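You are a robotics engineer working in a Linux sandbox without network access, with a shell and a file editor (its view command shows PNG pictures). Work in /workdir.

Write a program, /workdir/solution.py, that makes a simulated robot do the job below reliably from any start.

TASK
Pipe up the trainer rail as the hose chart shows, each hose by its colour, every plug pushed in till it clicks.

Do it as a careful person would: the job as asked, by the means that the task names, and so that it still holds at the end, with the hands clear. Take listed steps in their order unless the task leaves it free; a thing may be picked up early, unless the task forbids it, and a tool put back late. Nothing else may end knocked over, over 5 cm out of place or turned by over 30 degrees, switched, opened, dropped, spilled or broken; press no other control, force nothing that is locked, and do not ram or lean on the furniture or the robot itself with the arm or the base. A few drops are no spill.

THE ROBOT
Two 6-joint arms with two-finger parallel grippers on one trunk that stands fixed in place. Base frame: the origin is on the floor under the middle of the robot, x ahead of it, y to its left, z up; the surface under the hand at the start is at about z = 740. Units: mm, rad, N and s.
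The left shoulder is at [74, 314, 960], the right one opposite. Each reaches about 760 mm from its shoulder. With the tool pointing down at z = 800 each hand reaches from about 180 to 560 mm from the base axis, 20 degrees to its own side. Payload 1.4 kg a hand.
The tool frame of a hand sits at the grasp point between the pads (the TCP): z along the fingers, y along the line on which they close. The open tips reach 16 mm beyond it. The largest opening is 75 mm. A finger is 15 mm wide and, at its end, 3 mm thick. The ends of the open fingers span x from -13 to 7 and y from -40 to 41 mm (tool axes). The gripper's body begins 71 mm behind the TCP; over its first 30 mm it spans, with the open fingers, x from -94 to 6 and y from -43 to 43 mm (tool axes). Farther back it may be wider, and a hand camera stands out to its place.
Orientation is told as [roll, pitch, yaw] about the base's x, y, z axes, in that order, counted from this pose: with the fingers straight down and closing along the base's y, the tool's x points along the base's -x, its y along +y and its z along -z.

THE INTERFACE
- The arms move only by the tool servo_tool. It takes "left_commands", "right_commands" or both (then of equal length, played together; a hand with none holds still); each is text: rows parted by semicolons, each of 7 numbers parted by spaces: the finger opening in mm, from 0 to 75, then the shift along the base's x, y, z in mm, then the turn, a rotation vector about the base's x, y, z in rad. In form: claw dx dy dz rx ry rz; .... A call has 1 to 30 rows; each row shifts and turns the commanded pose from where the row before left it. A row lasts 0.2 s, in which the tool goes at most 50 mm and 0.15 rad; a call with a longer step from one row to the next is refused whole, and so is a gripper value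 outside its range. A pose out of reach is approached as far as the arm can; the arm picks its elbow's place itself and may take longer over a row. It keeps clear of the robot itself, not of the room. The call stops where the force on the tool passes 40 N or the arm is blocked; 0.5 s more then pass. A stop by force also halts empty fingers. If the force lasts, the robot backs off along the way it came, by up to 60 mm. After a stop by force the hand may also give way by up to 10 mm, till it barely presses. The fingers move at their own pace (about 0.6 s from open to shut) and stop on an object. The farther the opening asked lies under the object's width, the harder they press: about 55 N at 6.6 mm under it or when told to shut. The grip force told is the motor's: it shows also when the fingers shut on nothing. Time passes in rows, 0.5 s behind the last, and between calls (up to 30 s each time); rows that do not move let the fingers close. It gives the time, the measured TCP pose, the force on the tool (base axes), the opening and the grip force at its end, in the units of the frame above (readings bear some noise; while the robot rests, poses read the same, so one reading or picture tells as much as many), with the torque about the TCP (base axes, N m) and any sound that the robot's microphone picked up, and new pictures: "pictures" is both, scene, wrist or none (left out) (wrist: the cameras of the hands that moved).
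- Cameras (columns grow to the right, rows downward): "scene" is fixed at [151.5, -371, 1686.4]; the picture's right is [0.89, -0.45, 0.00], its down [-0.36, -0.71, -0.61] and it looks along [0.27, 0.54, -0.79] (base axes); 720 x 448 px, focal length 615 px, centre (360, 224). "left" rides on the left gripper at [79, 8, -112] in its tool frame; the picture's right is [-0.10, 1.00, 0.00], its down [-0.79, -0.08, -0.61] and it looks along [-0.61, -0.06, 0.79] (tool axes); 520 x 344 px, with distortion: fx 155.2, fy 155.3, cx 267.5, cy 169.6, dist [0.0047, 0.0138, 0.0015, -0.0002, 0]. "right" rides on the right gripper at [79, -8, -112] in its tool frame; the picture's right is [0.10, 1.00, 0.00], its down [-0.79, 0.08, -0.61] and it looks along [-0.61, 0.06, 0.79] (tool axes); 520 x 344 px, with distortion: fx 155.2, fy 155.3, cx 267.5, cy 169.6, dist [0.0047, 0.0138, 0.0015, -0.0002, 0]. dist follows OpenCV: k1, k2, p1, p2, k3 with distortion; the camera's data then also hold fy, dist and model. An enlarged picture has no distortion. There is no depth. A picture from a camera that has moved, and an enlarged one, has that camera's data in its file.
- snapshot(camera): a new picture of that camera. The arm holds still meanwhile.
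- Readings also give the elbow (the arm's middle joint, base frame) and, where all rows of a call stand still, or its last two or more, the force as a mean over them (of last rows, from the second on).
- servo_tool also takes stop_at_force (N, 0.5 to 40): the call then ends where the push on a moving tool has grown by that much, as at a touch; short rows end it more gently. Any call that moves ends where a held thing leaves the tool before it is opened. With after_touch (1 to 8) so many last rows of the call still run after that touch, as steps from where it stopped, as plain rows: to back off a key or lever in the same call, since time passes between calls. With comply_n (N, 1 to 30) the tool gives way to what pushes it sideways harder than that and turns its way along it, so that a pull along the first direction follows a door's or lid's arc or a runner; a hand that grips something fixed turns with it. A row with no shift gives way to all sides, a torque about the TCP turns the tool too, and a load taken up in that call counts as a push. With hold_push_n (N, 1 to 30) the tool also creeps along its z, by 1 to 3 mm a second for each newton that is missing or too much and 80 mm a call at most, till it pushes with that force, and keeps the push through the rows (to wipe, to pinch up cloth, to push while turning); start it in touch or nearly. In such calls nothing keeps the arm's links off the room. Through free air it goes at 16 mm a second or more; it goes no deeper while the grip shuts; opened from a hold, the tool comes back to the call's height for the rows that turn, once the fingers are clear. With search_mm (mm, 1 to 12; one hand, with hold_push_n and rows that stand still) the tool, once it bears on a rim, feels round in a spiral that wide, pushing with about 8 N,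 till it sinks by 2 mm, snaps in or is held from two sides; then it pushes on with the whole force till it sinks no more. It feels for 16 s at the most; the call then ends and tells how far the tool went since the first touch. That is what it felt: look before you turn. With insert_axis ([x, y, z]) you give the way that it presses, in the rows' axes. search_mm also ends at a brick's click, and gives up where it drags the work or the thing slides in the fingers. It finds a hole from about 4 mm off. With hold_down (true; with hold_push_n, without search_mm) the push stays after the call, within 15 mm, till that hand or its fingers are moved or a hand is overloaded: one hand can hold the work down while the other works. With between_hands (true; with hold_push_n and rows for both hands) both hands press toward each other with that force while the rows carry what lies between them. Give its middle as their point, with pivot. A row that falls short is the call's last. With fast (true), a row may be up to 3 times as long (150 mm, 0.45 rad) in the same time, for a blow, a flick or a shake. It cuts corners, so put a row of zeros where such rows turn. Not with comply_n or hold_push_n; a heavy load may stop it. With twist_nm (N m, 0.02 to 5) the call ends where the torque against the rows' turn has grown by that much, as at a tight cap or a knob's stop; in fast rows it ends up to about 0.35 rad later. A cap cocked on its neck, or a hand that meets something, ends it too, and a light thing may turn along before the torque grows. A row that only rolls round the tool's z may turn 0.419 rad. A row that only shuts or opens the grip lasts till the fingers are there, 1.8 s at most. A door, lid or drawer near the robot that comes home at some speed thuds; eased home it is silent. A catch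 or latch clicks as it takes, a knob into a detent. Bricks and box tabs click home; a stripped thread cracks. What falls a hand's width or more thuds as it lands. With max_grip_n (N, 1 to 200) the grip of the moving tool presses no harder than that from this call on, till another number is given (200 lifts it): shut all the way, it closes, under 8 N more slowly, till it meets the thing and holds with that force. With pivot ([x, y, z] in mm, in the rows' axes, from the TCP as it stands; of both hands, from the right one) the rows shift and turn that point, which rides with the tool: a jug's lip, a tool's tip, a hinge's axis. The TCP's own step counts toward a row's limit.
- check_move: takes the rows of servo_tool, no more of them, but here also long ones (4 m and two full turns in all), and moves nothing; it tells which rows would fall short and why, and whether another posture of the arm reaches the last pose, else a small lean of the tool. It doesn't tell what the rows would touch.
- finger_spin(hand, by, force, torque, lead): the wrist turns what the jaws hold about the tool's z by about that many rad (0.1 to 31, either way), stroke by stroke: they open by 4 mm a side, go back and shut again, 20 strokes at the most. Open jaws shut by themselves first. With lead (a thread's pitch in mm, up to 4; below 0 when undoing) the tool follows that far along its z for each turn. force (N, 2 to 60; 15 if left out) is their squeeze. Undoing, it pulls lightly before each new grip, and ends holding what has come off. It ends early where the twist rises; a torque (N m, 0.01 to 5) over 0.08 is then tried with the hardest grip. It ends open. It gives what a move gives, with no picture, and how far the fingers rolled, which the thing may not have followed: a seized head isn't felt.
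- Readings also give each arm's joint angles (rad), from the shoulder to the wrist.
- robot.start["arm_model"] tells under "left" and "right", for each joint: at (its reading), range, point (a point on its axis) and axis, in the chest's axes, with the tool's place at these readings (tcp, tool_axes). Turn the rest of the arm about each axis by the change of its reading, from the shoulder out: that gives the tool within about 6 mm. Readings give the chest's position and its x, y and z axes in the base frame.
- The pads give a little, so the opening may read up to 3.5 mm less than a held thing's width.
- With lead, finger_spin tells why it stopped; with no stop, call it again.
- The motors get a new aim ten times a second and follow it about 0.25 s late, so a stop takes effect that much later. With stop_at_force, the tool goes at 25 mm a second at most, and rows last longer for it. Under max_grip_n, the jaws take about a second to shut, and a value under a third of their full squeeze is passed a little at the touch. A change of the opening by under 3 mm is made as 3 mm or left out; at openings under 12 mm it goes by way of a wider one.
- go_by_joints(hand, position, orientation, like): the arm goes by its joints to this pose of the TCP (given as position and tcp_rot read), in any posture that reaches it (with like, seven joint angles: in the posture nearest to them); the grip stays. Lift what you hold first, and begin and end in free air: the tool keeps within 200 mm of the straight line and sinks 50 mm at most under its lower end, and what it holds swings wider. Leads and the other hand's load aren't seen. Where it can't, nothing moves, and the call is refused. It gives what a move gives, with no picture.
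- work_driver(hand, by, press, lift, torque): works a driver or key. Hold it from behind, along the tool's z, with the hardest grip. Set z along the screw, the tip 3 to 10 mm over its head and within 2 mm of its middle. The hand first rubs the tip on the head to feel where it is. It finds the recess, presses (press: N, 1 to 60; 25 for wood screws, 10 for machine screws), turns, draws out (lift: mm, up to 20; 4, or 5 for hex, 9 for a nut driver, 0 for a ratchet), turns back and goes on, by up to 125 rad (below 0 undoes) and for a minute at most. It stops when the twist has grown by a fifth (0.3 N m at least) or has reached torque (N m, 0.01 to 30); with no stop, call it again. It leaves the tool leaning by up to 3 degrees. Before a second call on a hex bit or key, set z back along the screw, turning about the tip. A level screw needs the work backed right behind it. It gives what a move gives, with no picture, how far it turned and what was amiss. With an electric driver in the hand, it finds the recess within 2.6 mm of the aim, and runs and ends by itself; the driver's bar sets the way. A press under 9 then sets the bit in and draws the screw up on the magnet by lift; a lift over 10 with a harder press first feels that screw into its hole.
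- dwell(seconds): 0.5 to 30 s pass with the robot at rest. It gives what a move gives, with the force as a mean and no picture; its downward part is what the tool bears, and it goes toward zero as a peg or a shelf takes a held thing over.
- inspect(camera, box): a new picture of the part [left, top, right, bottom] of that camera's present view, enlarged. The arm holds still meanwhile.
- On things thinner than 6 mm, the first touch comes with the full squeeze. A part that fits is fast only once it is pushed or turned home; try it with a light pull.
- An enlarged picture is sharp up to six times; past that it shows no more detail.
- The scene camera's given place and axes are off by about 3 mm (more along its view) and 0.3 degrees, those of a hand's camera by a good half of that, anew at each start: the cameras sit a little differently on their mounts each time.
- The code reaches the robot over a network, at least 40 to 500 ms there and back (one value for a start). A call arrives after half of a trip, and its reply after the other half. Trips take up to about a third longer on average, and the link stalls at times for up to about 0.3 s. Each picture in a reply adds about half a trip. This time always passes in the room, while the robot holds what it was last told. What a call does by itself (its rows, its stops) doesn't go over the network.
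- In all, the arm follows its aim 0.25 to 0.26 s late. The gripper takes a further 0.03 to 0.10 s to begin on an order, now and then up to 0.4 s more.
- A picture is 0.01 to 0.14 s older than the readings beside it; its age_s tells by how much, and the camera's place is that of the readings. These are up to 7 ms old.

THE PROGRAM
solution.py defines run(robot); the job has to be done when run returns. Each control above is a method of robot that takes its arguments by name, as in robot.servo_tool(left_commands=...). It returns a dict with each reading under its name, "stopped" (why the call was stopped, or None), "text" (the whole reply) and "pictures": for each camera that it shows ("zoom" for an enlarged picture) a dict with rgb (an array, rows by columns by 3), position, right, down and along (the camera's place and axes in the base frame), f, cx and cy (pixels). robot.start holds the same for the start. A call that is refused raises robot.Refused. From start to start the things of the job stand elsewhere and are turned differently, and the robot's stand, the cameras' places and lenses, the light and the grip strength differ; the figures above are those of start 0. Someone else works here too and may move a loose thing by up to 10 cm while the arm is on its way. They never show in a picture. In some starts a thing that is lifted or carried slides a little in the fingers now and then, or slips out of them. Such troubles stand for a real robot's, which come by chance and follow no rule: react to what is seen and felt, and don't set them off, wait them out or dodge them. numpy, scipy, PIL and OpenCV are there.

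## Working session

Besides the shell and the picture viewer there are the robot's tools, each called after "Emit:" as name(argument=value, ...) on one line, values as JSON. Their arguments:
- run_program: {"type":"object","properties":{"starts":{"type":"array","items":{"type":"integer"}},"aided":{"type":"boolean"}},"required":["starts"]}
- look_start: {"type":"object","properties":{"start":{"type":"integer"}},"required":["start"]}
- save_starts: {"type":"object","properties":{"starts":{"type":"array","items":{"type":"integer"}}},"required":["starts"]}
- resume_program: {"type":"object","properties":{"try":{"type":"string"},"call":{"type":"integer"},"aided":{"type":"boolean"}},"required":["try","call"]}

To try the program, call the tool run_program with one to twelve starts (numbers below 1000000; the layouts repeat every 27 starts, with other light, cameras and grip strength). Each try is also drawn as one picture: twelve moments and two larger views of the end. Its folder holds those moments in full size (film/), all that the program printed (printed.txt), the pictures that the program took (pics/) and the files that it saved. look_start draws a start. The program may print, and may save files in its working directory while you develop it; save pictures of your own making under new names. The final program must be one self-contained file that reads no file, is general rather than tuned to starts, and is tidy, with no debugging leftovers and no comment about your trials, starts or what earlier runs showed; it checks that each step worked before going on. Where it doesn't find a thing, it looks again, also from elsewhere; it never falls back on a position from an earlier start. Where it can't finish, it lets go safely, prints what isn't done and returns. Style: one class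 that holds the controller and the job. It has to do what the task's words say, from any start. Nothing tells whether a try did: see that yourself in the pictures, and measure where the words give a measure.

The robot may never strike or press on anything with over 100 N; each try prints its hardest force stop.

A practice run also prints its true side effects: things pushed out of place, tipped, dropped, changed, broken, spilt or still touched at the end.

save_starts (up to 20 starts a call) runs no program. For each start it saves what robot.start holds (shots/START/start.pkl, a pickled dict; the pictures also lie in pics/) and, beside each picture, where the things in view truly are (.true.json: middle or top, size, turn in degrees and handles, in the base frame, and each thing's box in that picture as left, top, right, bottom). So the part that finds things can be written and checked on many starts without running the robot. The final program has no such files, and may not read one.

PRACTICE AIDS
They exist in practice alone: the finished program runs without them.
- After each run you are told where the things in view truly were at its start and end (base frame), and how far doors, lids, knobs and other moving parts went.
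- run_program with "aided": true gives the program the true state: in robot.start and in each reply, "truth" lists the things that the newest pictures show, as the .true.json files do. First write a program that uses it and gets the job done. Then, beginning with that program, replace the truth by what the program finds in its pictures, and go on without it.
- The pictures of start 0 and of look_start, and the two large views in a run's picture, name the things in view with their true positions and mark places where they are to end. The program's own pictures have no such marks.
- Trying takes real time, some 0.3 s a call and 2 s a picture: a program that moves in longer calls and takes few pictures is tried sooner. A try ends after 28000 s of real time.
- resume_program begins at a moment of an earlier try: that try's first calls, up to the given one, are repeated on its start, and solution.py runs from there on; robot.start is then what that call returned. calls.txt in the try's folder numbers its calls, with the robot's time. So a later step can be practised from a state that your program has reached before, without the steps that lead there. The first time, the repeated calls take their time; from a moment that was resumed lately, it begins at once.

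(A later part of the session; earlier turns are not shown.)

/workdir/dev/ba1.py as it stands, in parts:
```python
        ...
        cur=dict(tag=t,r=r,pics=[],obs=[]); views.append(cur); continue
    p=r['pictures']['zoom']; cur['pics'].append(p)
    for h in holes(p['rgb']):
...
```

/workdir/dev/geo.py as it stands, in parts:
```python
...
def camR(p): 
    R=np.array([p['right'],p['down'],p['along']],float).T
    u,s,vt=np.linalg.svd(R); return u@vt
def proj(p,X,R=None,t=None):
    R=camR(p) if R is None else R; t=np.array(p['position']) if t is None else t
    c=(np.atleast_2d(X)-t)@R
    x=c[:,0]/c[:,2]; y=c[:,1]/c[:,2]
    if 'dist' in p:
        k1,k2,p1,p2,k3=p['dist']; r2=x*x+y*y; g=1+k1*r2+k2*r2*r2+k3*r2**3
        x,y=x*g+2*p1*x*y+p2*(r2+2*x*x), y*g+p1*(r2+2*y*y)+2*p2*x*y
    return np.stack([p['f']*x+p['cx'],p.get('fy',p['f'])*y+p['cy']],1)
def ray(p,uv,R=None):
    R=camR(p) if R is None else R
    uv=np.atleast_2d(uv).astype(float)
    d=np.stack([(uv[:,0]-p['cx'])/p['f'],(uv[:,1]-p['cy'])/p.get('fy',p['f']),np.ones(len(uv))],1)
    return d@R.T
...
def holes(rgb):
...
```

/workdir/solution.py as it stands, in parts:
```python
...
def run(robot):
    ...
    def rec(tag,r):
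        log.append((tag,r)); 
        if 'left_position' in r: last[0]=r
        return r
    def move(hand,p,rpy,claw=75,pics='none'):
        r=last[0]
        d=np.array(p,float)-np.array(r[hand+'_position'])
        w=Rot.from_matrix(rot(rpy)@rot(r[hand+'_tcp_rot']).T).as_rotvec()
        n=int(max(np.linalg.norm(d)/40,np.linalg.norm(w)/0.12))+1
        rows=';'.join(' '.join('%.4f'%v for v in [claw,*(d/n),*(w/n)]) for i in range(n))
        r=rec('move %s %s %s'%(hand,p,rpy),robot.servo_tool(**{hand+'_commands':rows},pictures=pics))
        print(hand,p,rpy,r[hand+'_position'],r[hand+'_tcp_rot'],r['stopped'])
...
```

View /workdir/dev/m.png

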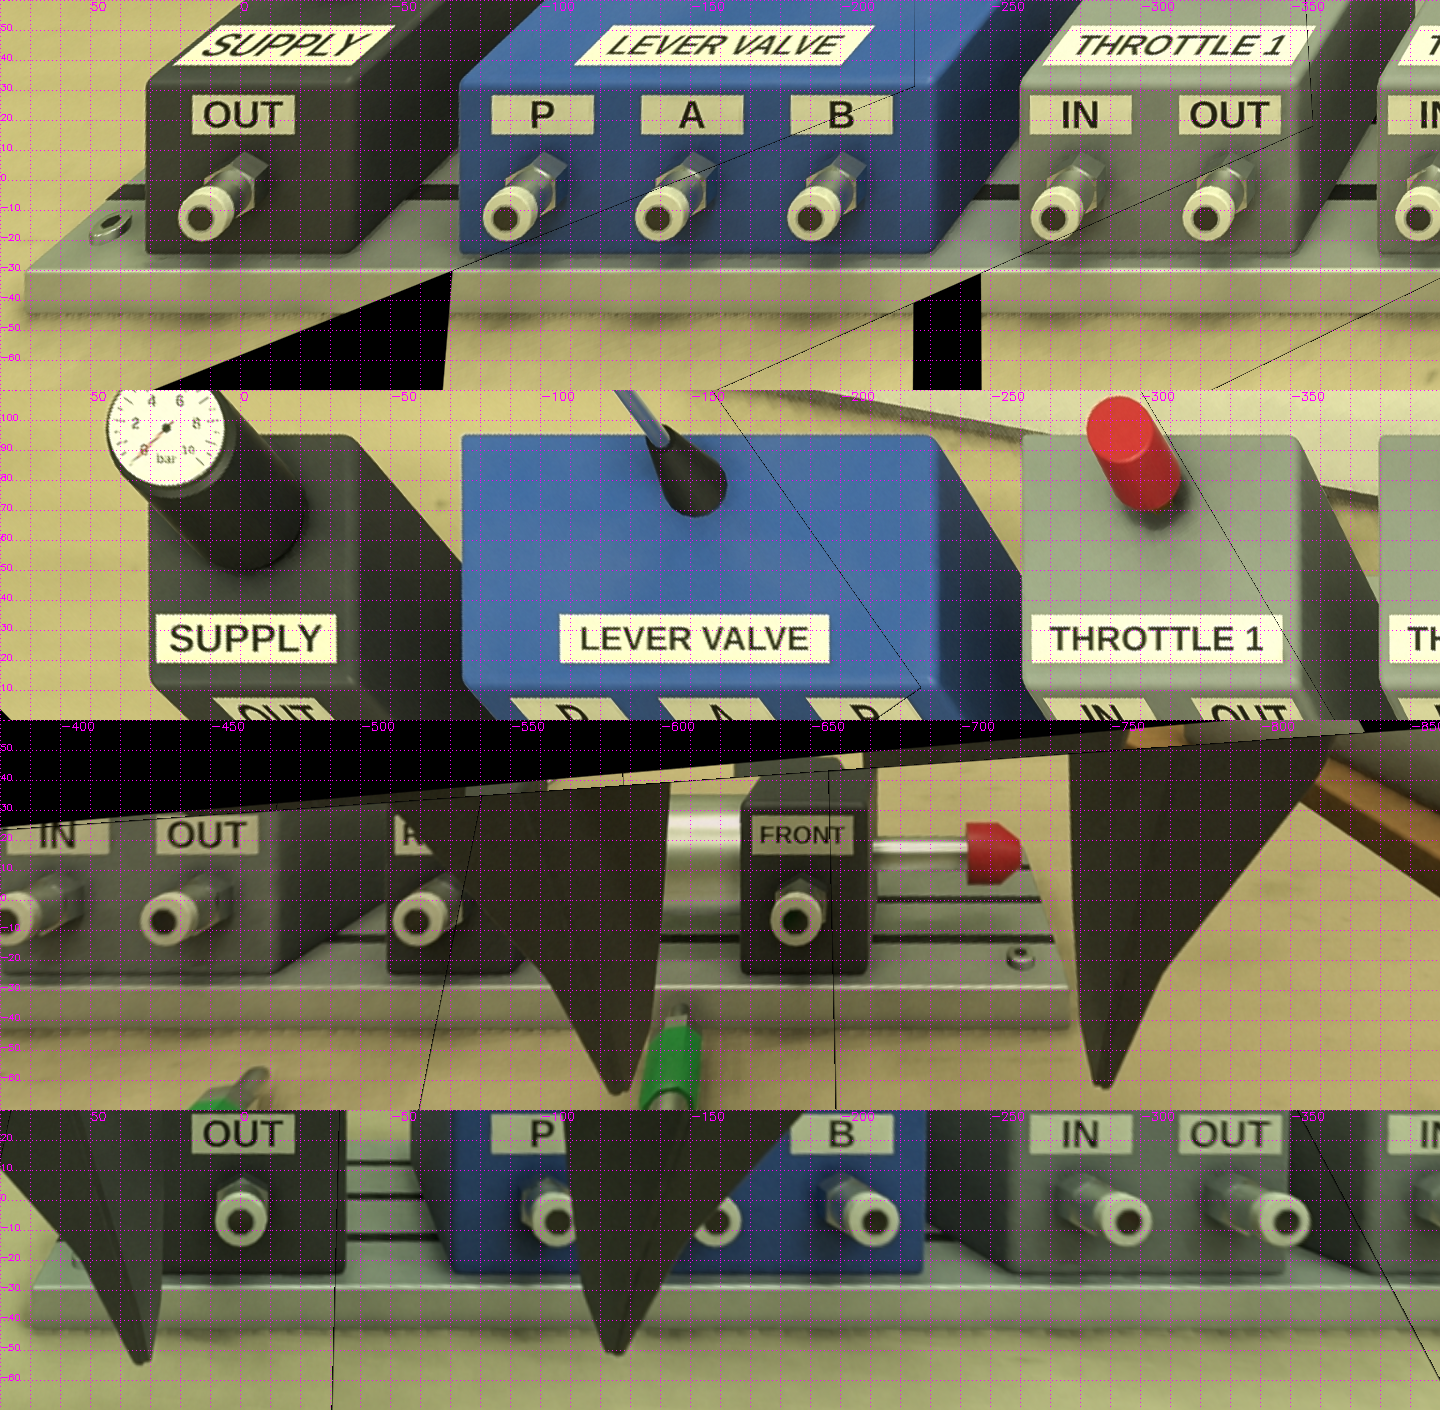

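```bash
cd /workdir/dev; python3 - <<'EOF'
from geo import *
outs=[]
for n,h in ((25,'right'),(11,'left'),(1,'left')):
    s=pickle.load(open(f'../shots/{n}/start.pkl','rb')); p=s['pictures']['scene']
    R=Rot.from_euler('xyz',s[h+'_tcp_rot']).as_matrix()@np.diag([-1,1,-1.]); t=np.array(s[h+'_position'])
    u=np.arange(110,-110,-.5); v=np.arange(-200,40,.5); U,V=np.meshgrid(u,v)
    y=-39 if h=='right' else 39
    X=np.stack([U.ravel(),y+0*U.ravel(),V.ravel()],1)@R.T+t
    uv=(proj(p,X)-.5).reshape(U.shape+(2,)).astype(np.float32)
    im=cv2.remap(p['rgb'],uv[...,0],uv[...,1],cv2.INTER_CUBIC); im=(255*(im/255.)**.55).astype(np.uint8)
    for a in range(-200,110,20):
        x=int((110-a)*2); y=int((a+200)*2)
        if 0<=x<440: im[::4,x]=(255,0,255); cv2.putText(im,str(a),(x,10),0,.3,(255,0,255))
        if y<480: im[y,::4]=(255,0,255); cv2.putText(im,str(a),(0,y),0,.3,(255,0,255))
    outs.append(im)
cv2.imwrite('m.png',np.hstack(outs)[...,::-1])
# layouts
from PIL import Image, ImageDraw
M=Image.new('RGB',(1500,1350),'white'); d=ImageDraw.Draw(M)
for n in range(27):
    T={}
    for m in (n,n+27):
      for c in ('scene','left','right'):
        try: L=json.load(open(f'../shots/{m}/pics/000_{c}.true.json'))['things']
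        except: continue
        for t in L: T[(t['name'],tuple(t['centre']))]=t
    ox,oy=(n%3)*500,(n//3)*150
    f=lambda P:(ox+(560-P[1])*.5,oy+(560-P[0])*.4)
    d.text((ox,oy),str(n),fill='black'); d.rectangle([ox,oy,ox+499,oy+149],outline='grey')
    for t in T.values():
        c=t['name'].split()[0].replace('yellow','orange')
        if 'plug' in t['name']:
            a=np.radians(t['yaw']+90); v=np.array([np.cos(a),np.sin(a),0])*26
            d.line([f(t['centre']-v),f(t['centre']+v)],fill=c,width=6)
        elif 'corners' in t and 'chart' not in t['name']: d.polygon([f(P) for P in t['corners']],outline=c)
M.save('m2.png')
EOF
```

```text
(no output)
```

View /workdir/dev/m.png

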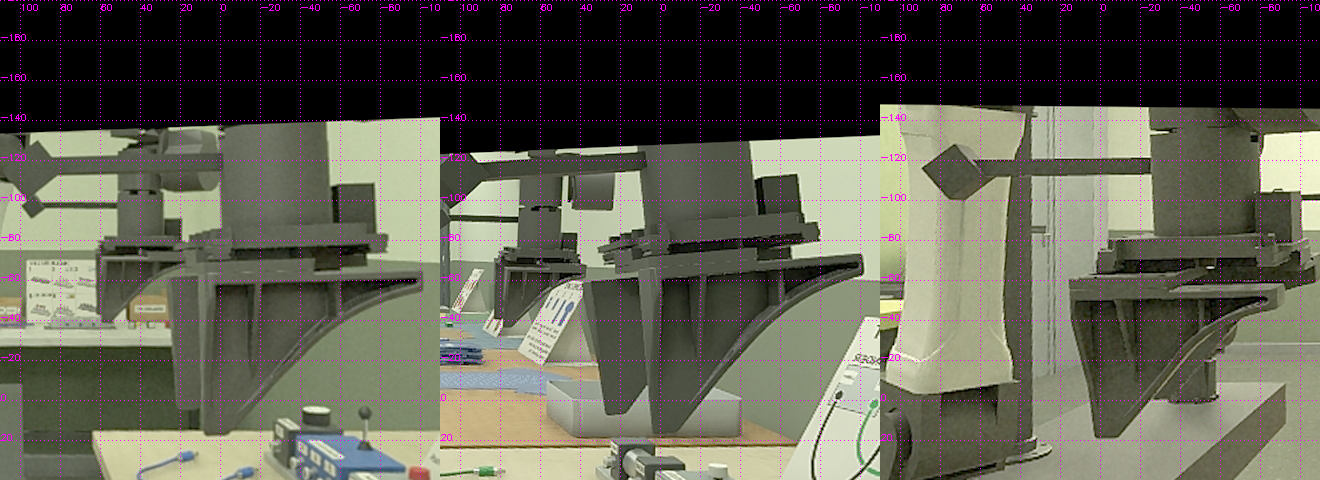

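View /workdir/dev/m2.png

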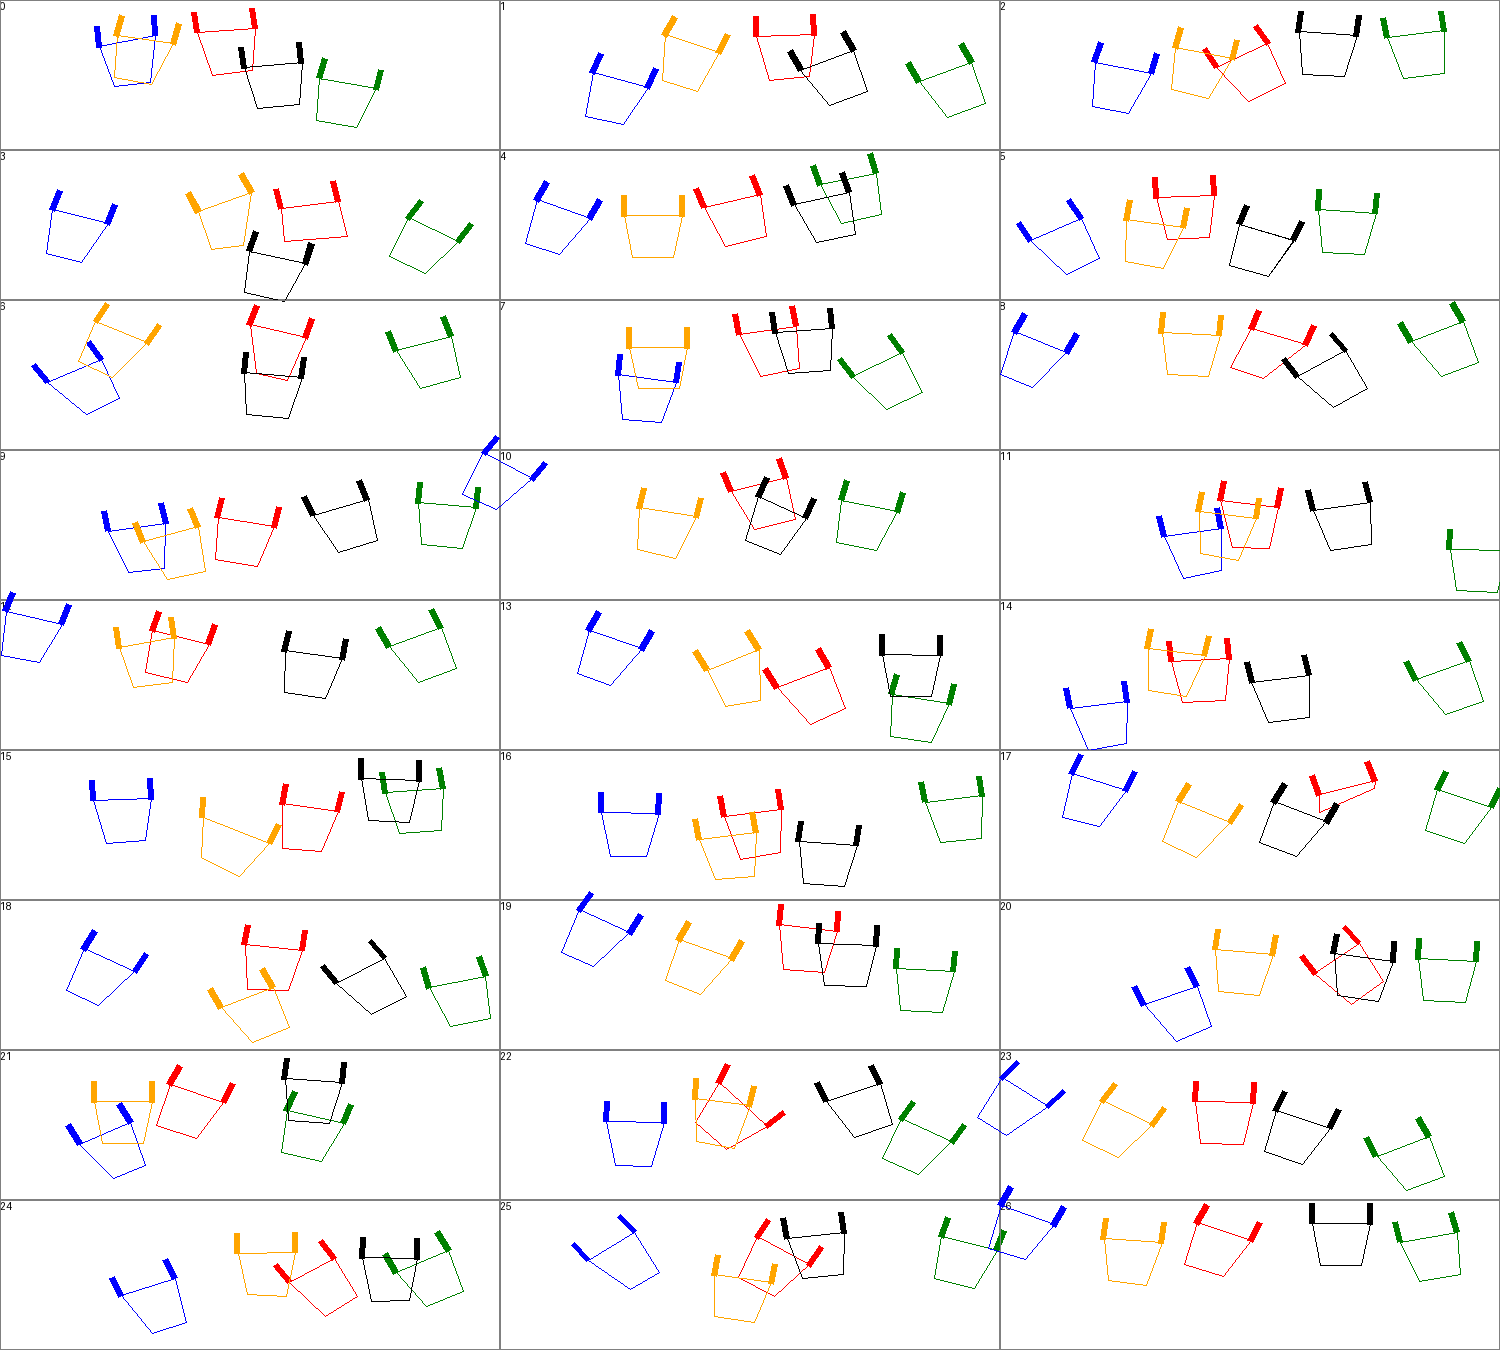

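```bash
cd /workdir; cat > solution.py <<'EOF'
import numpy as np, pickle, os, time, sys
sys.path.insert(0,'/workdir/dev')
from geo import *
R0=np.diag([-1.,1,-1])
def rot(rpy): return Rot.from_euler('xyz',rpy).as_matrix()
def run(robot):
    log=[('start',robot.start)]
    last=[robot.start]
    def rec(tag,r):
        log.append((tag,r)); 
        if 'left_position' in r: last[0]=r
        return r
    def move(hand,p,rpy,claw=75,pics='none'):
        r=last[0]
        d=np.array(p,float)-np.array(r[hand+'_position'])
        w=Rot.from_matrix(rot(rpy)@rot(r[hand+'_tcp_rot']).T).as_rotvec()
        n=int(max(np.linalg.norm(d)/40,np.linalg.norm(w)/0.12))+1
        rows=';'.join(' '.join('%.4f'%v for v in [claw,*(d/n),*(w/n)]) for i in range(n))+';%g 0 0 0 0 0 0'%claw
        r=rec('move '+hand,robot.servo_tool(**{hand+'_commands':rows},pictures=pics))
        print(hand,np.round(p),np.round(rpy,2),np.round(r[hand+'_position']-np.array(p),1),np.round(r[hand+'_tcp_rot']-np.array(rpy),3),r['stopped'])
        return r
    rng=np.random.default_rng(1)
    move('right',[250,-450,1000],[0,0,0])
    for hand,sg in (('left',1),('right',-1)):
        for k in range(20):
            y=rng.uniform(-30,500) if sg>0 else rng.uniform(-330,130)
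            p=[rng.uniform(330,470),y,rng.choice([790,800,830,870,920])]
            r=move(hand,p,[0,-rng.uniform(.15,.6),rng.uniform(-.7,.7)])
            R=rot(r[hand+'_tcp_rot'])@R0
            c=robot.start['pictures'][hand]; Rs=rot(robot.start[hand+'_tcp_rot'])@R0
            Rc=R@Rs.T@camR(c); tc=r[hand+'_position']+R@Rs.T@(c['position']-robot.start[hand+'_position'])
            yc=np.clip(tc[1],-100,320)
            for dy in (-110,110):
                u=proj(c,[560,yc+dy,785],Rc,tc)[0]; u=np.clip(u,[80,53],[440,290])
                rec('zoom',robot.inspect(camera=hand,box=[int(u[0]-80),int(u[1]-53),int(u[0]+80),int(u[1]+53)]))
        move(hand,[250,450*sg,1000],[0,0,0])
    pickle.dump(log,open('log.pkl','wb'))
EOF
```

```text
(no output)
```

Emit:
run_program(starts=[31,58])

```text
start 31: the program ran to its end; ended at 114 s after 123 calls; force stops 0; side effects: none; picture: runs/005_start31/film.png
truly, at the start (base frame, mm): red hose middle [364.0, 77.0, 744.0]; red hose plug middle [440.0, 159.0, 748.0], turned -74.0 degrees; red hose plug middle [472.0, 47.0, 748.0], turned -74.0 degrees; blue hose middle [348.0, 461.0, 744.0]; blue hose plug middle [458.0, 476.0, 748.0], turned -113.0 degrees; blue hose plug middle [412.0, 370.0, 748.0], turned -113.0 degrees; yellow hose middle [325.0, 254.0, 744.0]; yellow hose plug middle [420.0, 312.0, 748.0], turned -90.0 degrees; yellow hose plug middle [420.0, 196.0, 748.0], turned -90.0 degrees; green hose middle [419.0, -154.0, 744.0]; green hose plug middle [497.0, -74.0, 748.0], turned -76.0 degrees; green hose plug middle [526.0, -187.0, 748.0], turned -75.0 degrees; black hose middle [371.0, -103.0, 746.0]; black hose plug middle [447.0, -21.0, 748.0], turned -73.0 degrees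; black hose plug middle [478.0, -132.0, 748.0], turned -74.0 degrees
truly, at the end (base frame, mm): red hose middle [364.0, 77.0, 744.0]; red hose plug middle [440.0, 159.0, 748.0], turned -74.0 degrees; red hose plug middle [472.0, 47.0, 748.0], turned -74.0 degrees; blue hose middle [348.0, 461.0, 744.0]; blue hose plug middle [458.0, 476.0, 748.0], turned -113.0 degrees; blue hose plug middle [412.0, 370.0, 748.0], turned -113.0 degrees; yellow hose middle [325.0, 254.0, 744.0]; yellow hose plug middle [420.0, 312.0, 748.0], turned -90.0 degrees; yellow hose plug middle [420.0, 196.0, 748.0], turned -90.0 degrees; green hose middle [419.0, -154.0, 744.0]; green hose plug middle [497.0, -74.0, 748.0], turned -76.0 degrees; green hose plug middle [526.0, -187.0, 748.0], turned -75.0 degrees; black hose middle [371.0, -103.0, 746.0]; black hose plug middle [447.0, -21.0, 748.0], turned -73.0 degrees; black hose plug middle [478.0, -132.0, 748.0], turned -74.0 degrees
20.] [ 0.   -0.15  0.2 ] [-0.6 -0.4 -1.1] [ 0.012 -0.009  0.002] None
left [447. 352. 920.] [ 0.   -0.25  0.2 ] [ 1.4  1.6 -0.7] [ 0.     0.001 -0.001] None
left [465. 397. 800.] [ 0.   -0.22 -0.02] [-2.8 -1.9  0.6] [-0.001  0.01  -0.003] None
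left [389. 444. 830.] [ 0.   -0.16  0.24] [ 2.1  0.7 -2.9] [-0.002 -0.001 -0.004] None
left [446. 457. 830.] [ 0.   -0.55  0.22] [-0.9  0.7  0.8] [0.001 0.002 0.005] None
left [438. 100. 920.] [ 0.   -0.52 -0.61] [-0.3 -0.3  0.3] [ 0.    -0.008  0.003] None
left [353. 408. 800.] [ 0.   -0.32 -0.26] [-2.4 -0.  -1. ] [-0.002  0.005 -0.   ] None
left [ 250  450 1000] [0 0 0] [ 1.4 -2.5 -0.2] [-0.004  0.    -0.003] None
right [355. -12. 830.] [ 0.   -0.15 -0.33] [-1.5 -0.6  2.3] [ 0.007 -0.004 -0.   ] None
right [ 345. -136.  800.] [ 0.   -0.43 -0.17] [ 0.6  1.3 -2.4] [-0.007  0.004  0.001] None
right [422.   4. 790.] [ 0.   -0.54  0.18] [ 0.5 -2.1  3.6] [ 0.002 -0.008 -0.011] None
right [378.  43. 830.] [ 0.   -0.39 -0.43] [-0.4  3.  -1. ] [0.003 0.004 0.004] None
right [364. 128. 790.] [ 0.   -0.18 -0.34] [1.  1.6 1. ] [ 0.003 -0.    -0.003] None
right [428.  21. 800.] [ 0.   -0.21 -0.17] [-3.3 -4.1 -3.9] [-0.014  0.007  0.002] None
right [ 423. -136.  830.] [ 0.   -0.41  0.48] [ 1.8  2.5 -0.7] [ 0.007 -0.003  0.   ] None
right [381.   4. 830.] [ 0.   -0.35 -0.19] [-0.5 -1.3  4.8] [ 0.002 -0.008  0.007] None
right [ 358. -280.  830.] [ 0.   -0.29 -0.26] [ 0.3 -1.9 -1.9] [-0.003  0.005 -0.003] None
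right [466. -65. 800.] [ 0.   -0.5   0.41] [-0.3  2.2 -0.3] [ 0.003  0.002 -0.005] None
right [414.  19. 800.] [ 0.   -0.46  0.  ] [-1.   0.   0.5] [0.003 0.001 0.007] None
right [ 398. -295.  920.] [ 0.   -0.25 -0.51] [ 0.3 -0.6 -3.7] [-0.005  0.003 -0.009] None
right [440. -97. 920.] [ 0.   -0.5   0.04] [-0.7  0.8  2.2] [0.005 0.001 0.002] None
right [ 465. -261.  800.] [ 0.   -0.33 -0.29] [ 2.  -0.5  1.3] [-0.007 -0.009  0.003] None
right [347.  60. 920.] [ 0.   -0.23 -0.15] [-0.7  0.2  0.8] [0.004 0.003 0.002] None
right [ 448. -223.  870.] [ 0.   -0.33  0.66] [1.  2.9 0.9] [-0.002 -0.002  0.   ] None
right [427. -42. 870.] [ 0.   -0.29 -0.15] [-1.1 -2.6  0. ] [0.007 0.003 0.004] None
right [358. 103. 830.] [ 0.   -0.59  0.36] [-2.6 -0.1  1.1] [ 0.002 -0.    -0.008] None
right [ 420. -164.  870.] [ 0.   -0.32  0.01] [ 0.8 -0.  -4.5] [-0.007  0.01   0.002] None
right [ 399. -322.  800.] [ 0.   -0.59 -0.3 ] [2.4 0.3 3.8] [ 0.002 -0.005  0.003] None
right [ 250 -450 1000] [0 0 0] [ 0.5  1.4 -1.4] [-0.002 -0.005 -0.002] None

start 58: the program ran to its end; ended at 106 s after 123 calls; force stops 0; side effects: none; picture: runs/005_start58/film.png
truly, at the start (base frame, mm): red hose middle [364.0, 77.0, 744.0]; red hose plug middle [440.0, 158.0, 748.0], turned -74.0 degrees; red hose plug middle [472.0, 47.0, 748.0], turned -74.0 degrees; blue hose middle [348.0, 460.0, 744.0]; blue hose plug middle [458.0, 476.0, 748.0], turned -113.0 degrees; blue hose plug middle [412.0, 370.0, 748.0], turned -113.0 degrees; yellow hose middle [325.0, 254.0, 744.0]; yellow hose plug middle [421.0, 312.0, 748.0], turned -90.0 degrees; yellow hose plug middle [420.0, 196.0, 748.0], turned -90.0 degrees; green hose middle [419.0, -154.0, 744.0]; green hose plug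 middle [497.0, -75.0, 748.0], turned -76.0 degrees; green hose plug middle [526.0, -187.0, 748.0], turned -75.0 degrees; black hose middle [370.0, -103.0, 746.0]; black hose plug middle [447.0, -21.0, 748.0], turned -73.0 degrees; black hose plug middle [478.0, -132.0, 748.0], turned -74.0 degrees
truly, at the end (base frame, mm): red hose middle [364.0, 77.0, 744.0]; red hose plug middle [440.0, 158.0, 748.0], turned -74.0 degrees; red hose plug middle [472.0, 47.0, 748.0], turned -74.0 degrees; blue hose middle [348.0, 460.0, 744.0]; blue hose plug middle [458.0, 476.0, 748.0], turned -113.0 degrees; blue hose plug middle [412.0, 370.0, 748.0], turned -113.0 degrees; yellow hose middle [325.0, 254.0, 744.0]; yellow hose plug middle [421.0, 312.0, 748.0], turned -90.0 degrees; yellow hose plug middle [420.0, 196.0, 748.0], turned -90.0 degrees; green hose middle [419.0, -154.0, 744.0]; green hose plug middle [497.0, -75.0, 748.0], turned -76.0 degrees; green hose plug middle [526.0, -187.0, 748.0], turned -75.0 degrees; black hose middle [370.0, -103.0, 746.0]; black hose plug middle [447.0, -21.0, 748.0], turned -73.0 degrees; black hose plug middle [478.0, -132.0, 748.0], turned -74.0 degrees
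] [ 0.   -0.15  0.2 ] [ 0.3  1.9 -1.4] [ 0.009 -0.006 -0.   ] None
left [447. 352. 920.] [ 0.   -0.25  0.2 ] [-1.1 -0.7 -0.1] [-0.002 -0.004  0.004] None
left [465. 397. 800.] [ 0.   -0.22 -0.02] [1.4 1.5 1. ] [ 0.003  0.005 -0.007] None
left [389. 444. 830.] [ 0.   -0.16  0.24] [ 1.3 -0.9 -2.3] [-0.004 -0.001  0.001] None
left [446. 457. 830.] [ 0.   -0.55  0.22] [-2.1 -0.7  0.7] [ 0.005  0.009 -0.001] None
left [438. 100. 920.] [ 0.   -0.52 -0.61] [-0.4  1.7  3.6] [-0.003 -0.015  0.004] None
left [353. 408. 800.] [ 0.   -0.32 -0.26] [-0.2 -0.4 -1. ] [ 0.004  0.007 -0.001] None
left [ 250  450 1000] [0 0 0] [ 0.1 -2.  -0.6] [-0.009  0.002 -0.003] None
right [355. -12. 830.] [ 0.   -0.15 -0.33] [-0.5  1.6  1.9] [ 0.011 -0.004  0.012] None
right [ 345. -136.  800.] [ 0.   -0.43 -0.17] [-1.3  0.7 -2.2] [-0.007  0.004 -0.008] None
right [422.   4. 790.] [ 0.   -0.54  0.18] [ 2.7 -0.2  0.8] [ 0.005 -0.008 -0.009] None
right [378.  43. 830.] [ 0.   -0.39 -0.43] [-0.7 -2.5  2.2] [0.002 0.004 0.004] None
right [364. 128. 790.] [ 0.   -0.18 -0.34] [ 0.6 -1.1 -0.8] [ 0.    -0.002  0.004] None
right [428.  21. 800.] [ 0.   -0.21 -0.17] [-0.8  1.9 -5.3] [-0.009  0.002 -0.003] None
right [ 423. -136.  830.] [ 0.   -0.41  0.48] [0.6 0.6 0.6] [0.003 0.003 0.   ] None
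right [381.   4. 830.] [ 0.   -0.35 -0.19] [-0.  -0.8  3.6] [ 0.005 -0.004  0.005] None
right [ 358. -280.  830.] [ 0.   -0.29 -0.26] [-1.5 -0.2 -2.2] [-0.005  0.001 -0.002] None
right [466. -65. 800.] [ 0.   -0.5   0.41] [ 1.5 -2.2  0.6] [ 0.002 -0.002 -0.003] None
right [414.  19. 800.] [ 0.   -0.46  0.  ] [-0.1  1.8  0.8] [ 0.005  0.001 -0.   ] None
right [ 398. -295.  920.] [ 0.   -0.25 -0.51] [-0.7 -0.8 -3. ] [-0.01   0.001 -0.001] None
right [440. -97. 920.] [ 0.   -0.5   0.04] [-1.5  0.7  3.1] [ 0.009 -0.001 -0.005] None
right [ 465. -261.  800.] [ 0.   -0.33 -0.29] [ 1.2 -0.8  0.4] [-0.004 -0.003  0.009] None
right [347.  60. 920.] [ 0.   -0.23 -0.15] [0.1 2.1 2. ] [ 0.004 -0.001  0.003] None
right [ 448. -223.  870.] [ 0.   -0.33  0.66] [ 1.4 -2.9 -0.9] [-0.009  0.003 -0.007] None
right [427. -42. 870.] [ 0.   -0.29 -0.15] [-2.5 -1.  -2.9] [0.011 0.004 0.008] None
right [358. 103. 830.] [ 0.   -0.59  0.36] [0.6 3.4 3.6] [ 0.007 -0.004 -0.015] None
right [ 420. -164.  870.] [ 0.   -0.32  0.01] [-1.3 -1.2 -4.8] [-0.01   0.008  0.011] None
right [ 399. -322.  800.] [ 0.   -0.59 -0.3 ] [0.8 1.  5. ] [-0.002 -0.008  0.   ] None
right [ 250 -450 1000] [0 0 0] [-1.8 -0.9 -3.7] [ 0.005  0.002 -0.002] None
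```

```bash
cd /workdir/dev; cat > trk.py <<'EOF'
from geo import *
PORT_Y=-np.array([0,100,150,200,280,330,400,450,530,650.])
def rail_edges():
    P,N,T=[],[],[]
    def seg(a,b,n,step=4.):
        a,b=np.array(a,float),np.array(b,float); L=np.linalg.norm(b-a); k=max(2,int(L/step))
        for s in (np.arange(k)+.5)/k: P.append(a+s*(b-a)); N.append(n); T.append((b-a)/L)
    G=[]
    def grp(g): G.extend([g]*(len(P)-len(G)))
    for y in PORT_Y:
        for a in np.arange(12)*np.pi/6:
            P.append([0,y+4*np.cos(a),4*np.sin(a)]); N.append([0,-np.cos(a),-np.sin(a)]); T.append([0,-np.sin(a),np.cos(a)])
        grp(0)
        for s in (1,-1):
            seg([14,y-15,22+6.5*s],[14,y+15,22+6.5*s],[0,0,s]); grp(1+(s>0))
            seg([14,y+17*s,17],[14,y+17*s,27],[0,s,0],2.5); grp(3+(s>0))
    for y,w in ((0,30),(-150,45),(-305,42),(-425,42)):
        for s in (1,-1):
            seg([27.2+8*s,y-w+2,34],[27.2+8*s,y+w-2,34],[s,0,0],6); grp(5+(s>0))
            seg([21,y+w*s,34],[33,y+w*s,34],[0,s,0],3); grp(7+(s>0))
    for y,w in ((0,30),(-150,74),(-305,43),(-425,43),(-530,17),(-650,17)):
        seg([14.5,y-w,-25],[14.5,y+w,-25],[0,0,1],6); grp(9)
    return np.array(P,float),np.array(N,float),np.array(T,float),np.array(G)
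EP,EN,ET,EG=rail_edges()
def samp(g,S): 
    sh=S.shape[:-1]; S=(S.reshape(len(S),-1,2)-.5).astype(np.float32)
    return cv2.remap(g,S[...,0],S[...,1],cv2.INTER_LINEAR).reshape(sh)
def skew(v): return np.array([[0,-v[2],v[1]],[v[2],0,-v[0]],[-v[1],v[0],0]])
def edge_obs(p,R,t,rng_mm,g):
    uv=proj(p,EP,R,t); z=((EP-t)@R)[:,2]
    H,W=g.shape; ok=(z>30)&(uv[:,0]>6)&(uv[:,0]<W-6)&(uv[:,1]>6)&(uv[:,1]<H-6)&(z<600)
    I=np.where(ok)[0]; uv=uv[I]
    if len(I)==0: return I,uv,uv,uv[:,0]
    tt=proj(p,EP[I]+ET[I],R,t)-uv; tt/=np.linalg.norm(tt,axis=1)[:,None]
    n=np.stack([-tt[:,1],tt[:,0]],1); n*=np.sign(((proj(p,EP[I]+EN[I],R,t)-uv)*n).sum(1))[:,None]
    r=rng_mm*p['f']/np.median(z[I])+1.5
    o=np.arange(-r,r+.01,.5)
    S=uv[:,None]+o[None,:,None]*n[:,None]
    v=(samp(g,S-tt[:,None])+samp(g,S)+samp(g,S+tt[:,None]))/3
    d=v[:,:-4]-v[:,4:]; oc=o[2:-2]
    k=np.clip((d*np.exp(-.5*(oc/r)**2)).argmax(1),1,d.shape[1]-2); a=np.arange(len(I))
    d0,d1,d2=d[a,k-1],d[a,k],d[a,k+1]
    off=oc[k]+.5*np.clip(.5*(d0-d2)/np.minimum(d0-2*d1+d2,-1e-6),-1,1)
    good=(d1>10)&(d1>=d0)&(d1>=d2)&(v[a,k]>55)
    return I[good],(uv+off[:,None]*n)[good],n[good],d1[good]
def jac(p,R,t,X,n):
    c=(X-t)@R; f=p['f']
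    a=np.stack([n[:,0]*f/c[:,2],n[:,1]*f/c[:,2],-f*(n[:,0]*c[:,0]+n[:,1]*c[:,1])/c[:,2]**2],1)@R.T
    return np.hstack([-a,np.cross(a,X-t)])
def track(pics,R,t,ranges=(3,2,1.2,.8,.8),prior=(5,.05)):
    gs=[cv2.GaussianBlur(p['rgb'][...,:2].astype(np.float32).mean(2),(0,0),.7) for p in pics]
    d=np.zeros(6); W0=np.diag([prior[0]**-2]*3+[prior[1]**-2]*3)
    for rg in ranges:
        obs=[edge_obs(p,R,t,rg,g) for p,g in zip(pics,gs)]
        for it in range(4):
            J=np.vstack([jac(p,R,t,EP[o[0]],o[2]) for p,o in zip(pics,obs)])
            e=np.concatenate([((o[1]-proj(p,EP[o[0]],R,t))*o[2]).sum(1) for p,o in zip(pics,obs)])
            w=1/(1+(e/(.6*rg))**2)**2/(.5+rg*.3)**2
            Hh=J.T@(J*w[:,None]); s=np.linalg.solve(Hh+W0,J.T@(w*e)-W0@d); d+=s
            t=t+s[:3]; R=Rot.from_rotvec(s[3:]).as_matrix()@R
    return R,t,Hh,obs,e
EOF
cat > cal1.py <<'EOF'
from trk import *
from scipy.optimize import least_squares
RR=Rot.from_euler('z',-0.0128).as_matrix(); O=np.array([549,431,779.])
allv={}
for run in ('004_start4','005_start31','005_start58'):
    log=pickle.load(open(f'../runs/{run}/log.pkl','rb')); views=[]
    for t,r in log:
        if t.startswith('move'): views.append(dict(hand=t.split()[1],r=r,pics=[]))
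        elif t=='zoom' and r['pictures']['zoom']['position'][2]<1200: views[-1]['pics'].append(r['pictures']['zoom'])
    out=[]
    for v in views:
        if not v['pics']: continue
        p=v['pics'][-1]; R0=RR.T@camR(p); t0=RR.T@(p['position']-O)
        D=np.vstack([ray(q,h[:2],np.eye(3)) for q in v['pics'] for h in holes(q['rgb'])] or [np.zeros((0,3))])
        if len(D)<2: continue
        D/=np.linalg.norm(D,axis=1)[:,None]; PP=np.stack([0*PORT_Y,PORT_Y,0*PORT_Y],1)
        best=None
        for wz in np.arange(-.1,.11,.025):
            def f(x):
                U=(PP-t0-x[:3])@(Rot.from_rotvec(x[3:]).as_matrix()@R0); U/=np.linalg.norm(U,axis=1)[:,None]
                E=D[:,None]-U; k=np.linalg.norm(E,axis=2).argmin(1)
                return np.r_[E[np.arange(len(D)),k].ravel()/.002,x[:3]/6,x[3:]/.05]
            s=least_squares(f,[0,0,0,0,0,wz],loss='cauchy',x_scale=[1,1,1,.01,.01,.01])
            if best is None or s.cost<best.cost: best=s
        x=best.x
        R,t,H,obs,e=track(v['pics'],Rot.from_rotvec(x[3:]).as_matrix()@R0,t0+x[:3])
        n=(np.abs(e)<.7).sum(); sd=np.sqrt(np.diag(np.linalg.inv(H+1e-6*np.eye(6))))
        print(run,v['hand'],len(D),n,len(e),np.round(t-t0,1),np.round(np.degrees(Rot.from_matrix(R@R0.T).as_rotvec()),2),np.round(sd[:3],2))
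        v.update(R=R,t=t,H=H,obs=obs,e=e,n=n); out.append(v)
    allv[run]=(log[0][1],out)
pickle.dump(allv,open('cal1.pkl','wb'))
for g in range(10):
    E=np.concatenate([v['e'][np.concatenate([EG[o[0]] for o in v['obs']])==g] for r in allv.values() for v in r[1]])
    print(g,len(E),np.round(np.percentile(E,[25,50,75]),2))
EOF
python3 cal1.py | cut -c5- | awk 'NR%2==0 || NR>85'
```

```text
start4 left 7 310 346 [ 2.4 11.8 -6.9] [-1.65 -1.58 -2.27] [0.55 0.32 0.75]
start4 left 8 378 401 [-1.  11.8 -6.3] [-1.07 -0.83 -2.06] [0.33 0.18 0.7 ]
start4 left 8 392 415 [-1.8 12.9 -8.1] [-0.44 -0.33 -1.94] [0.32 0.18 0.65]
start4 right 5 173 176 [ -2.   -0.2 -10.5] [-0.81 -0.72  0.44] [0.61 0.44 1.17]
start4 right 6 291 301 [ -0.2  -1.3 -13.4] [-1.33 -1.22  0.36] [0.38 0.22 0.83]
start4 right 10 351 364 [  3.2  -1.6 -15.6] [-1.74 -1.29  0.28] [0.31 0.21 0.65]
start31 left 4 118 151 [ 3.5 12.8 -4.3] [-1.42 -0.16 -1.71] [0.34 0.38 1.  ]
start31 left 6 225 233 [ 1.9 12.3 -9.6] [-1.21 -0.63 -1.79] [0.49 0.51 1.  ]
start31 left 7 335 355 [ 6.7 11.  -6.3] [-1.81 -1.74 -2.25] [0.51 0.15 0.51]
start31 left 6 329 335 [-0.2 10.7 -2.4] [-1.91 -0.23 -2.15] [0.54 0.36 0.59]
start31 left 4 202 226 [ 3.6 12.1 -4.2] [-2.27 -1.37 -1.87] [0.48 0.37 0.88]
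start31 left 5 277 285 [ 2.2 11.5 -3. ] [-2.12 -0.79 -1.83] [0.49 0.34 0.58]
start31 left 5 353 362 [ 0.2 10.9 -5.1] [-1.75 -0.39 -1.55] [0.81 0.64 0.95]
start31 left 3 168 182 [ 6.3 10.6 -5.6] [-2.17 -1.27 -1.82] [0.52 0.27 0.71]
start31 left 5 222 266 [ 5.5 11.1 -4.3] [-1.66 -1.19 -2.4 ] [0.36 0.21 0.69]
start31 left 4 182 220 [ 3.4  3.5 -4.4] [-1.59 -1.44 -0.3 ] [0.86 0.54 1.73]
start31 right 4 148 161 [ 3.1  0.1 -6.4] [-1.19  0.2   0.2 ] [0.53 0.61 1.94]
start31 right 5 198 236 [  6.8  -2.2 -10.6] [-1.64 -0.06 -0.11] [0.45 0.47 1.25]
start31 right 3 138 141 [  3.7  -0.8 -14.5] [-1.41 -1.34 -0.02] [0.36 0.37 0.86]
start31 right 8 254 287 [ 5.9 -1.2 -8.8] [-1.54 -0.   -0.09] [0.52 0.32 1.24]
start31 right 3 114 131 [ 4.7 -0.9 -6.3] [-1.33 -0.1  -0.05] [0.27 0.5  0.8 ]
start31 right 3 140 147 [-1.4  1.4 -5.9] [-0.23  0.27  0.04] [1.15 0.89 0.98]
start31 right 9 465 468 [  4.3   0.9 -12.2] [-1.59 -0.53 -0.03] [0.71 0.31 1.  ]
start31 right 6 245 257 [ 4.4 -0.7 -7.3] [-1.25  0.13 -0.05] [0.73 0.32 1.06]
start31 right 6 187 224 [ 1.4  0.9 -6.6] [-0.76  0.23  0.03] [0.88 0.43 1.19]
start58 left 3 134 168 [ 5.7  9.7 -3.1] [-0.96 -0.43 -2.5 ] [0.17 0.19 0.63]
start58 left 5 290 295 [ 0.3 10.1 -5.2] [-0.69  1.   -1.58] [0.7  0.34 0.71]
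start58 left 2 63 93 [ 5.9  8.  -3.3] [-0.69  0.99 -1.16] [1.25 2.95 1.82]
start58 left 5 138 152 [ 5.6 11.7 -5.4] [-0.82  0.17 -2.22] [0.35 0.52 1.26]
start58 left 6 298 317 [ 0.3 10.3 -6.3] [-0.7   0.61 -1.53] [0.77 0.36 0.82]
start58 left 9 375 408 [ 1.3 10.  -2.8] [-1.96 -0.31 -1.58] [0.69 0.48 0.75]
start58 left 6 200 209 [ 1.8 11.6 -3.1] [-0.36  1.69 -1.47] [0.37 0.5  1.68]
start58 left 8 322 350 [ 3.4  9.4 -3.5] [-2.   -0.91 -1.88] [0.69 0.45 0.59]
start58 left 5 206 234 [ 6.8 10.  -4.1] [-2.33 -1.41 -1.85] [0.6  0.37 1.04]
start58 left 6 331 348 [ 3.8  9.9 -4.9] [-0.55 -0.11 -2.32] [0.48 0.28 0.53]
start58 right 4 159 179 [ 3.1  1.5 -8.5] [-1.23  0.11 -0.12] [0.69 0.81 1.5 ]
start58 right 4 144 168 [ 3.6 -0.2 -8.8] [-1.57 -0.04 -0.15] [0.23 0.29 1.2 ]
start58 right 3 108 147 [  6.8  -0.1 -13.3] [-1.57 -0.32 -0.11] [0.63 1.21 1.18]
start58 right 4 192 208 [-0.4  2.4 -7.4] [-0.93 -0.03  0.  ] [0.63 0.39 1.32]
start58 right 4 151 173 [-1.1  4.  -8. ] [-0.22  0.05  0.15] [1.45 0.71 1.45]
start58 right 4 180 228 [ 3.4  0.4 -9.8] [-1.56 -0.04 -0.09] [0.26 0.24 1.03]
start58 right 8 287 300 [-0.5  2.1 -8.6] [-1.14 -0.02 -0.1 ] [0.79 0.38 0.99]
start58 right 9 454 462 [  1.3   3.1 -13.2] [-1.52 -0.58 -0.08] [0.73 0.32 1.04]
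start58 right 4 161 167 [-0.6  2.3 -5.7] [-0.42  0.31  0.08] [1.5  0.79 0.98]
start58 right 6 262 269 [ 0.5  1.6 -9.3] [-1.12 -0.19 -0.1 ] [0.66 0.32 1.01]
start58 right 7 268 300 [  5.6   0.6 -10.2] [-1.93 -0.14 -0.04] [0.34 0.41 1.25]
start58 right 7 228 251 [-1.   2.6 -7.2] [-0.81  0.15  0.01] [0.78 0.37 1.11]
start58 right 2 91 102 [-1.5  4.3 -6.4] [-0.36  0.4   0.08] [1.24 0.75 1.34]
41 [-0.18 -0.07  0.04]
82 [-0.05  0.04  0.14]
47 [0.07 0.18 0.29]
31 [0.05 0.14 0.24]
62 [0.05 0.15 0.25]
42 [-0.01  0.28  0.61]
44 [0.03 0.33 0.6 ]
9 [-0.27  0.15  0.56]
8 [-0.17  0.13  0.47]
02 [-0.98 -0.32 -0.04]
```

```bash
cd /workdir/dev; cat > cal2.py <<'EOF'
from trk import *
allv=pickle.load(open('cal1.pkl','rb'))
RR=Rot.from_euler('z',-0.0128).as_matrix(); O=np.array([549,431,779.])
JI=[0,1,3,4,5,6]
def fk(m,q):
    R=np.eye(3); t=np.zeros(3); ax=[];pt=[]
    for j in JI:
        a=np.array(m['axis'][j]); a/=np.linalg.norm(a); p=np.array(m['point'][j])
        ax.append(R@a); pt.append(R@p+t)
        Q=Rot.from_rotvec(a*(q[j]-m['at'][j])).as_matrix()
        t=t+R@(p-Q@p); R=R@Q
    c=np.array([0,0,960.])
    return R@np.array(m['tool_axes']).T,R@m['tcp']+t+c,np.array(ax),np.array(pt)+c
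def design(st,v,kind):
    h=v['hand']; r=v['r']; Rt,pt,A,P=fk(st['arm_model'][h],r[h+'_joint angles'])
    c=v['pics'][-1]['position']; cols=[];pri=[]
    def rot(a,p,s=1): return s*np.r_[np.cross(a,c-p),a]
    for j in range(6): cols.append(rot(A[j],P[j])); pri.append(.03)
    for k in range(3): cols.append(np.r_[Rt[:,k],0,0,0]); pri.append(1.5)
    for k in range(3): cols.append(np.r_[0,0,0,Rt[:,k]]); pri.append(.003)
    masses=[((P[1]+P[2])/2,1,1.2),((P[2]+P[3])/2,2,1.),(P[4],3,.4),(P[5]+Rt[:,2]*40,5,.8)]
    tau=np.array([sum(m*np.cross(x-P[j],[0,0,-.00981])@A[j] for x,k,m in masses if k>=j) for j in range(6)])
    if 'g' in kind:
        for j in (1,2,3,4): cols.append(rot(A[j],P[j],tau[j])); pri.append(.005)
    if 'b' in kind:
        for k in range(2): cols.append(rot(np.eye(3)[k],P[0])); pri.append(.01)
    if 't' in kind:
        for k in range(3): cols.append(np.r_[np.eye(3)[k],0,0,0]); pri.append(3)
    return np.array(cols).T,np.array(pri),tau,(pt-r[h+'_position'])
if __name__=='__main__':
 for kind in ('','g','gb','gbt'):
  for run,(st,views) in list(allv.items())[1:]:
    views=[v for v in views if v['n']>100 and v['n']>.8*len(v['e'])]
    rows=[];ys=[];Ws=[]
    for v in views:
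        D,pri,tau,e=design(st,v,kind); n=D.shape[1]; p=v['pics'][-1]; c=p['position']
        J=np.zeros((6,2*n+4)); k=0 if v['hand']=='left' else n; J[:,k:k+n]=D
        J[:3,-4:-1]=-np.eye(3); J[:,-1]=-np.r_[np.cross([0,0,1],c-O),0,0,1]
        y=np.r_[RR@v['t']+O-c,Rot.from_matrix(RR@v['R']@camR(p).T).as_rotvec()]
        rows.append(J);ys.append(y);Ws.append(np.linalg.inv(np.linalg.inv(v['H'])+np.diag([.3**2]*3+[.001**2]*3)))
    pr=np.r_[pri,pri,50,50,5,.1]
    H=np.diag(pr**-2.)+sum(J.T@W@J for J,W in zip(rows,Ws)); x=np.linalg.solve(H,sum(J.T@W@y for J,W,y in zip(rows,Ws,ys)))
    E=np.array([y-J@x for J,y in zip(rows,ys)]); chi=np.array([e@W@e for e,W in zip(E,Ws)])
    print(kind,run,'rms',np.round(E[:,:3].std(0),2),np.round(np.degrees(E[:,3:].std(0)),2),'chi',chi.mean().round(1),'rail',np.round(x[-4:],3))
    if kind in('g','gbt'):
        print('   L',np.round(np.degrees(x[:6]),2),np.round(x[6:9],1),np.round(x[12:n]*1000,1)); print('   R',np.round(np.degrees(x[n:n+6]),2),np.round(x[n+6:n+9],1),np.round(x[n+12:2*n]*1000,1))
 print(tau,e)
EOF
python3 cal2.py
```

```text
 005_start31 rms [1.68 1.26 2.15] [0.27 0.36 0.28] chi 53.5 rail [-8.046 -5.084  1.364  0.009]
 005_start58 rms [1.86 1.42 2.24] [0.25 0.32 0.28] chi 50.7 rail [-9.776 -4.335  0.947  0.01 ]
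g 005_start31 rms [1.52 1.25 1.9 ] [0.26 0.38 0.28] chi 41.9 rail [-8.611e+00 -6.013e+00  4.115e+00  7.000e-03]
   L [-0.5  -1.42  0.52  0.34 -2.78 -1.38] [-0.8  1.1  0.8] [ 2.4 -1.   9.2  2.2]
   R [-0.49 -1.81  1.07  0.64  0.1  -1.06] [-1.5 -0.7  3.2] [ 2.8 -1.5 10.3  1.5]
g 005_start58 rms [1.7  1.42 2.04] [0.24 0.35 0.28] chi 40.4 rail [-1.0306e+01 -5.2070e+00  3.4590e+00  8.0000e-03]
   L [-0.57 -1.36  0.83  0.23 -2.72 -1.43] [-0.4 -0.6 -0.7] [ 2.4 -1.9 10.4 -0.6]
   R [-0.33 -1.8   1.18  0.56  0.03 -0.85] [1.2 0.5 2.7] [ 2.9 -1.4  8.5  2.8]
gb 005_start31 rms [1.23 1.13 1.68] [0.08 0.34 0.27] chi 10.4 rail [-6.1510e+00 -6.1660e+00  1.0982e+01  6.0000e-03]
gb 005_start58 rms [1.2  1.32 1.72] [0.08 0.29 0.28] chi 9.0 rail [-7.2740e+00 -6.1740e+00  1.0552e+01  7.0000e-03]
gbt 005_start31 rms [1.17 1.13 1.68] [0.07 0.34 0.27] chi 10.2 rail [-6.150e+00 -5.981e+00  8.935e+00  6.000e-03]
   L [-0.35  0.08  0.37 -0.08 -2.66 -1.26] [-2.   1.5  0. ] [ 1.1000e+00  1.0000e-01  6.5000e+00  8.3000e+00  3.7000e+00 -3.3500e+01
 -1.3800e+01  7.7530e+02 -2.0558e+03]
   R [-0.46 -0.17  0.55  0.65 -0.08 -0.82] [-2.5 -0.5  1.6] [ 1.1000e+00  1.0000e-01  3.0000e+00  2.1000e+00 -2.8000e+00 -2.6000e+01
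  3.5900e+01 -7.5380e+02 -1.1608e+03]
gbt 005_start58 rms [1.17 1.33 1.72] [0.08 0.29 0.28] chi 9.0 rail [-7.233e+00 -6.045e+00  8.792e+00  6.000e-03]
   L [-0.37 -0.02  0.47 -0.13 -2.64 -1.29] [-1.5 -0.4 -0.9] [ 1.3000e+00  1.0000e-01  5.4000e+00  7.6000e+00  4.0000e+00 -3.1900e+01
  8.3000e+00  5.0460e+02 -1.5371e+03]
   R [-0.43 -0.31  0.55  0.7  -0.2  -0.67] [0.1 0.3 0.4] [ 9.0000e-01  6.0000e-01  1.8000e+00  2.7000e+00 -5.1000e+00 -2.2400e+01
  1.7800e+01 -4.8280e+02 -1.6281e+03]
[ 0.00000000e+00  7.19300432e+00  4.45567039e+00  5.70983777e-01
 -6.64293664e-02 -2.91352311e-17] [-0.1975652   0.10976989  0.10613381]
```

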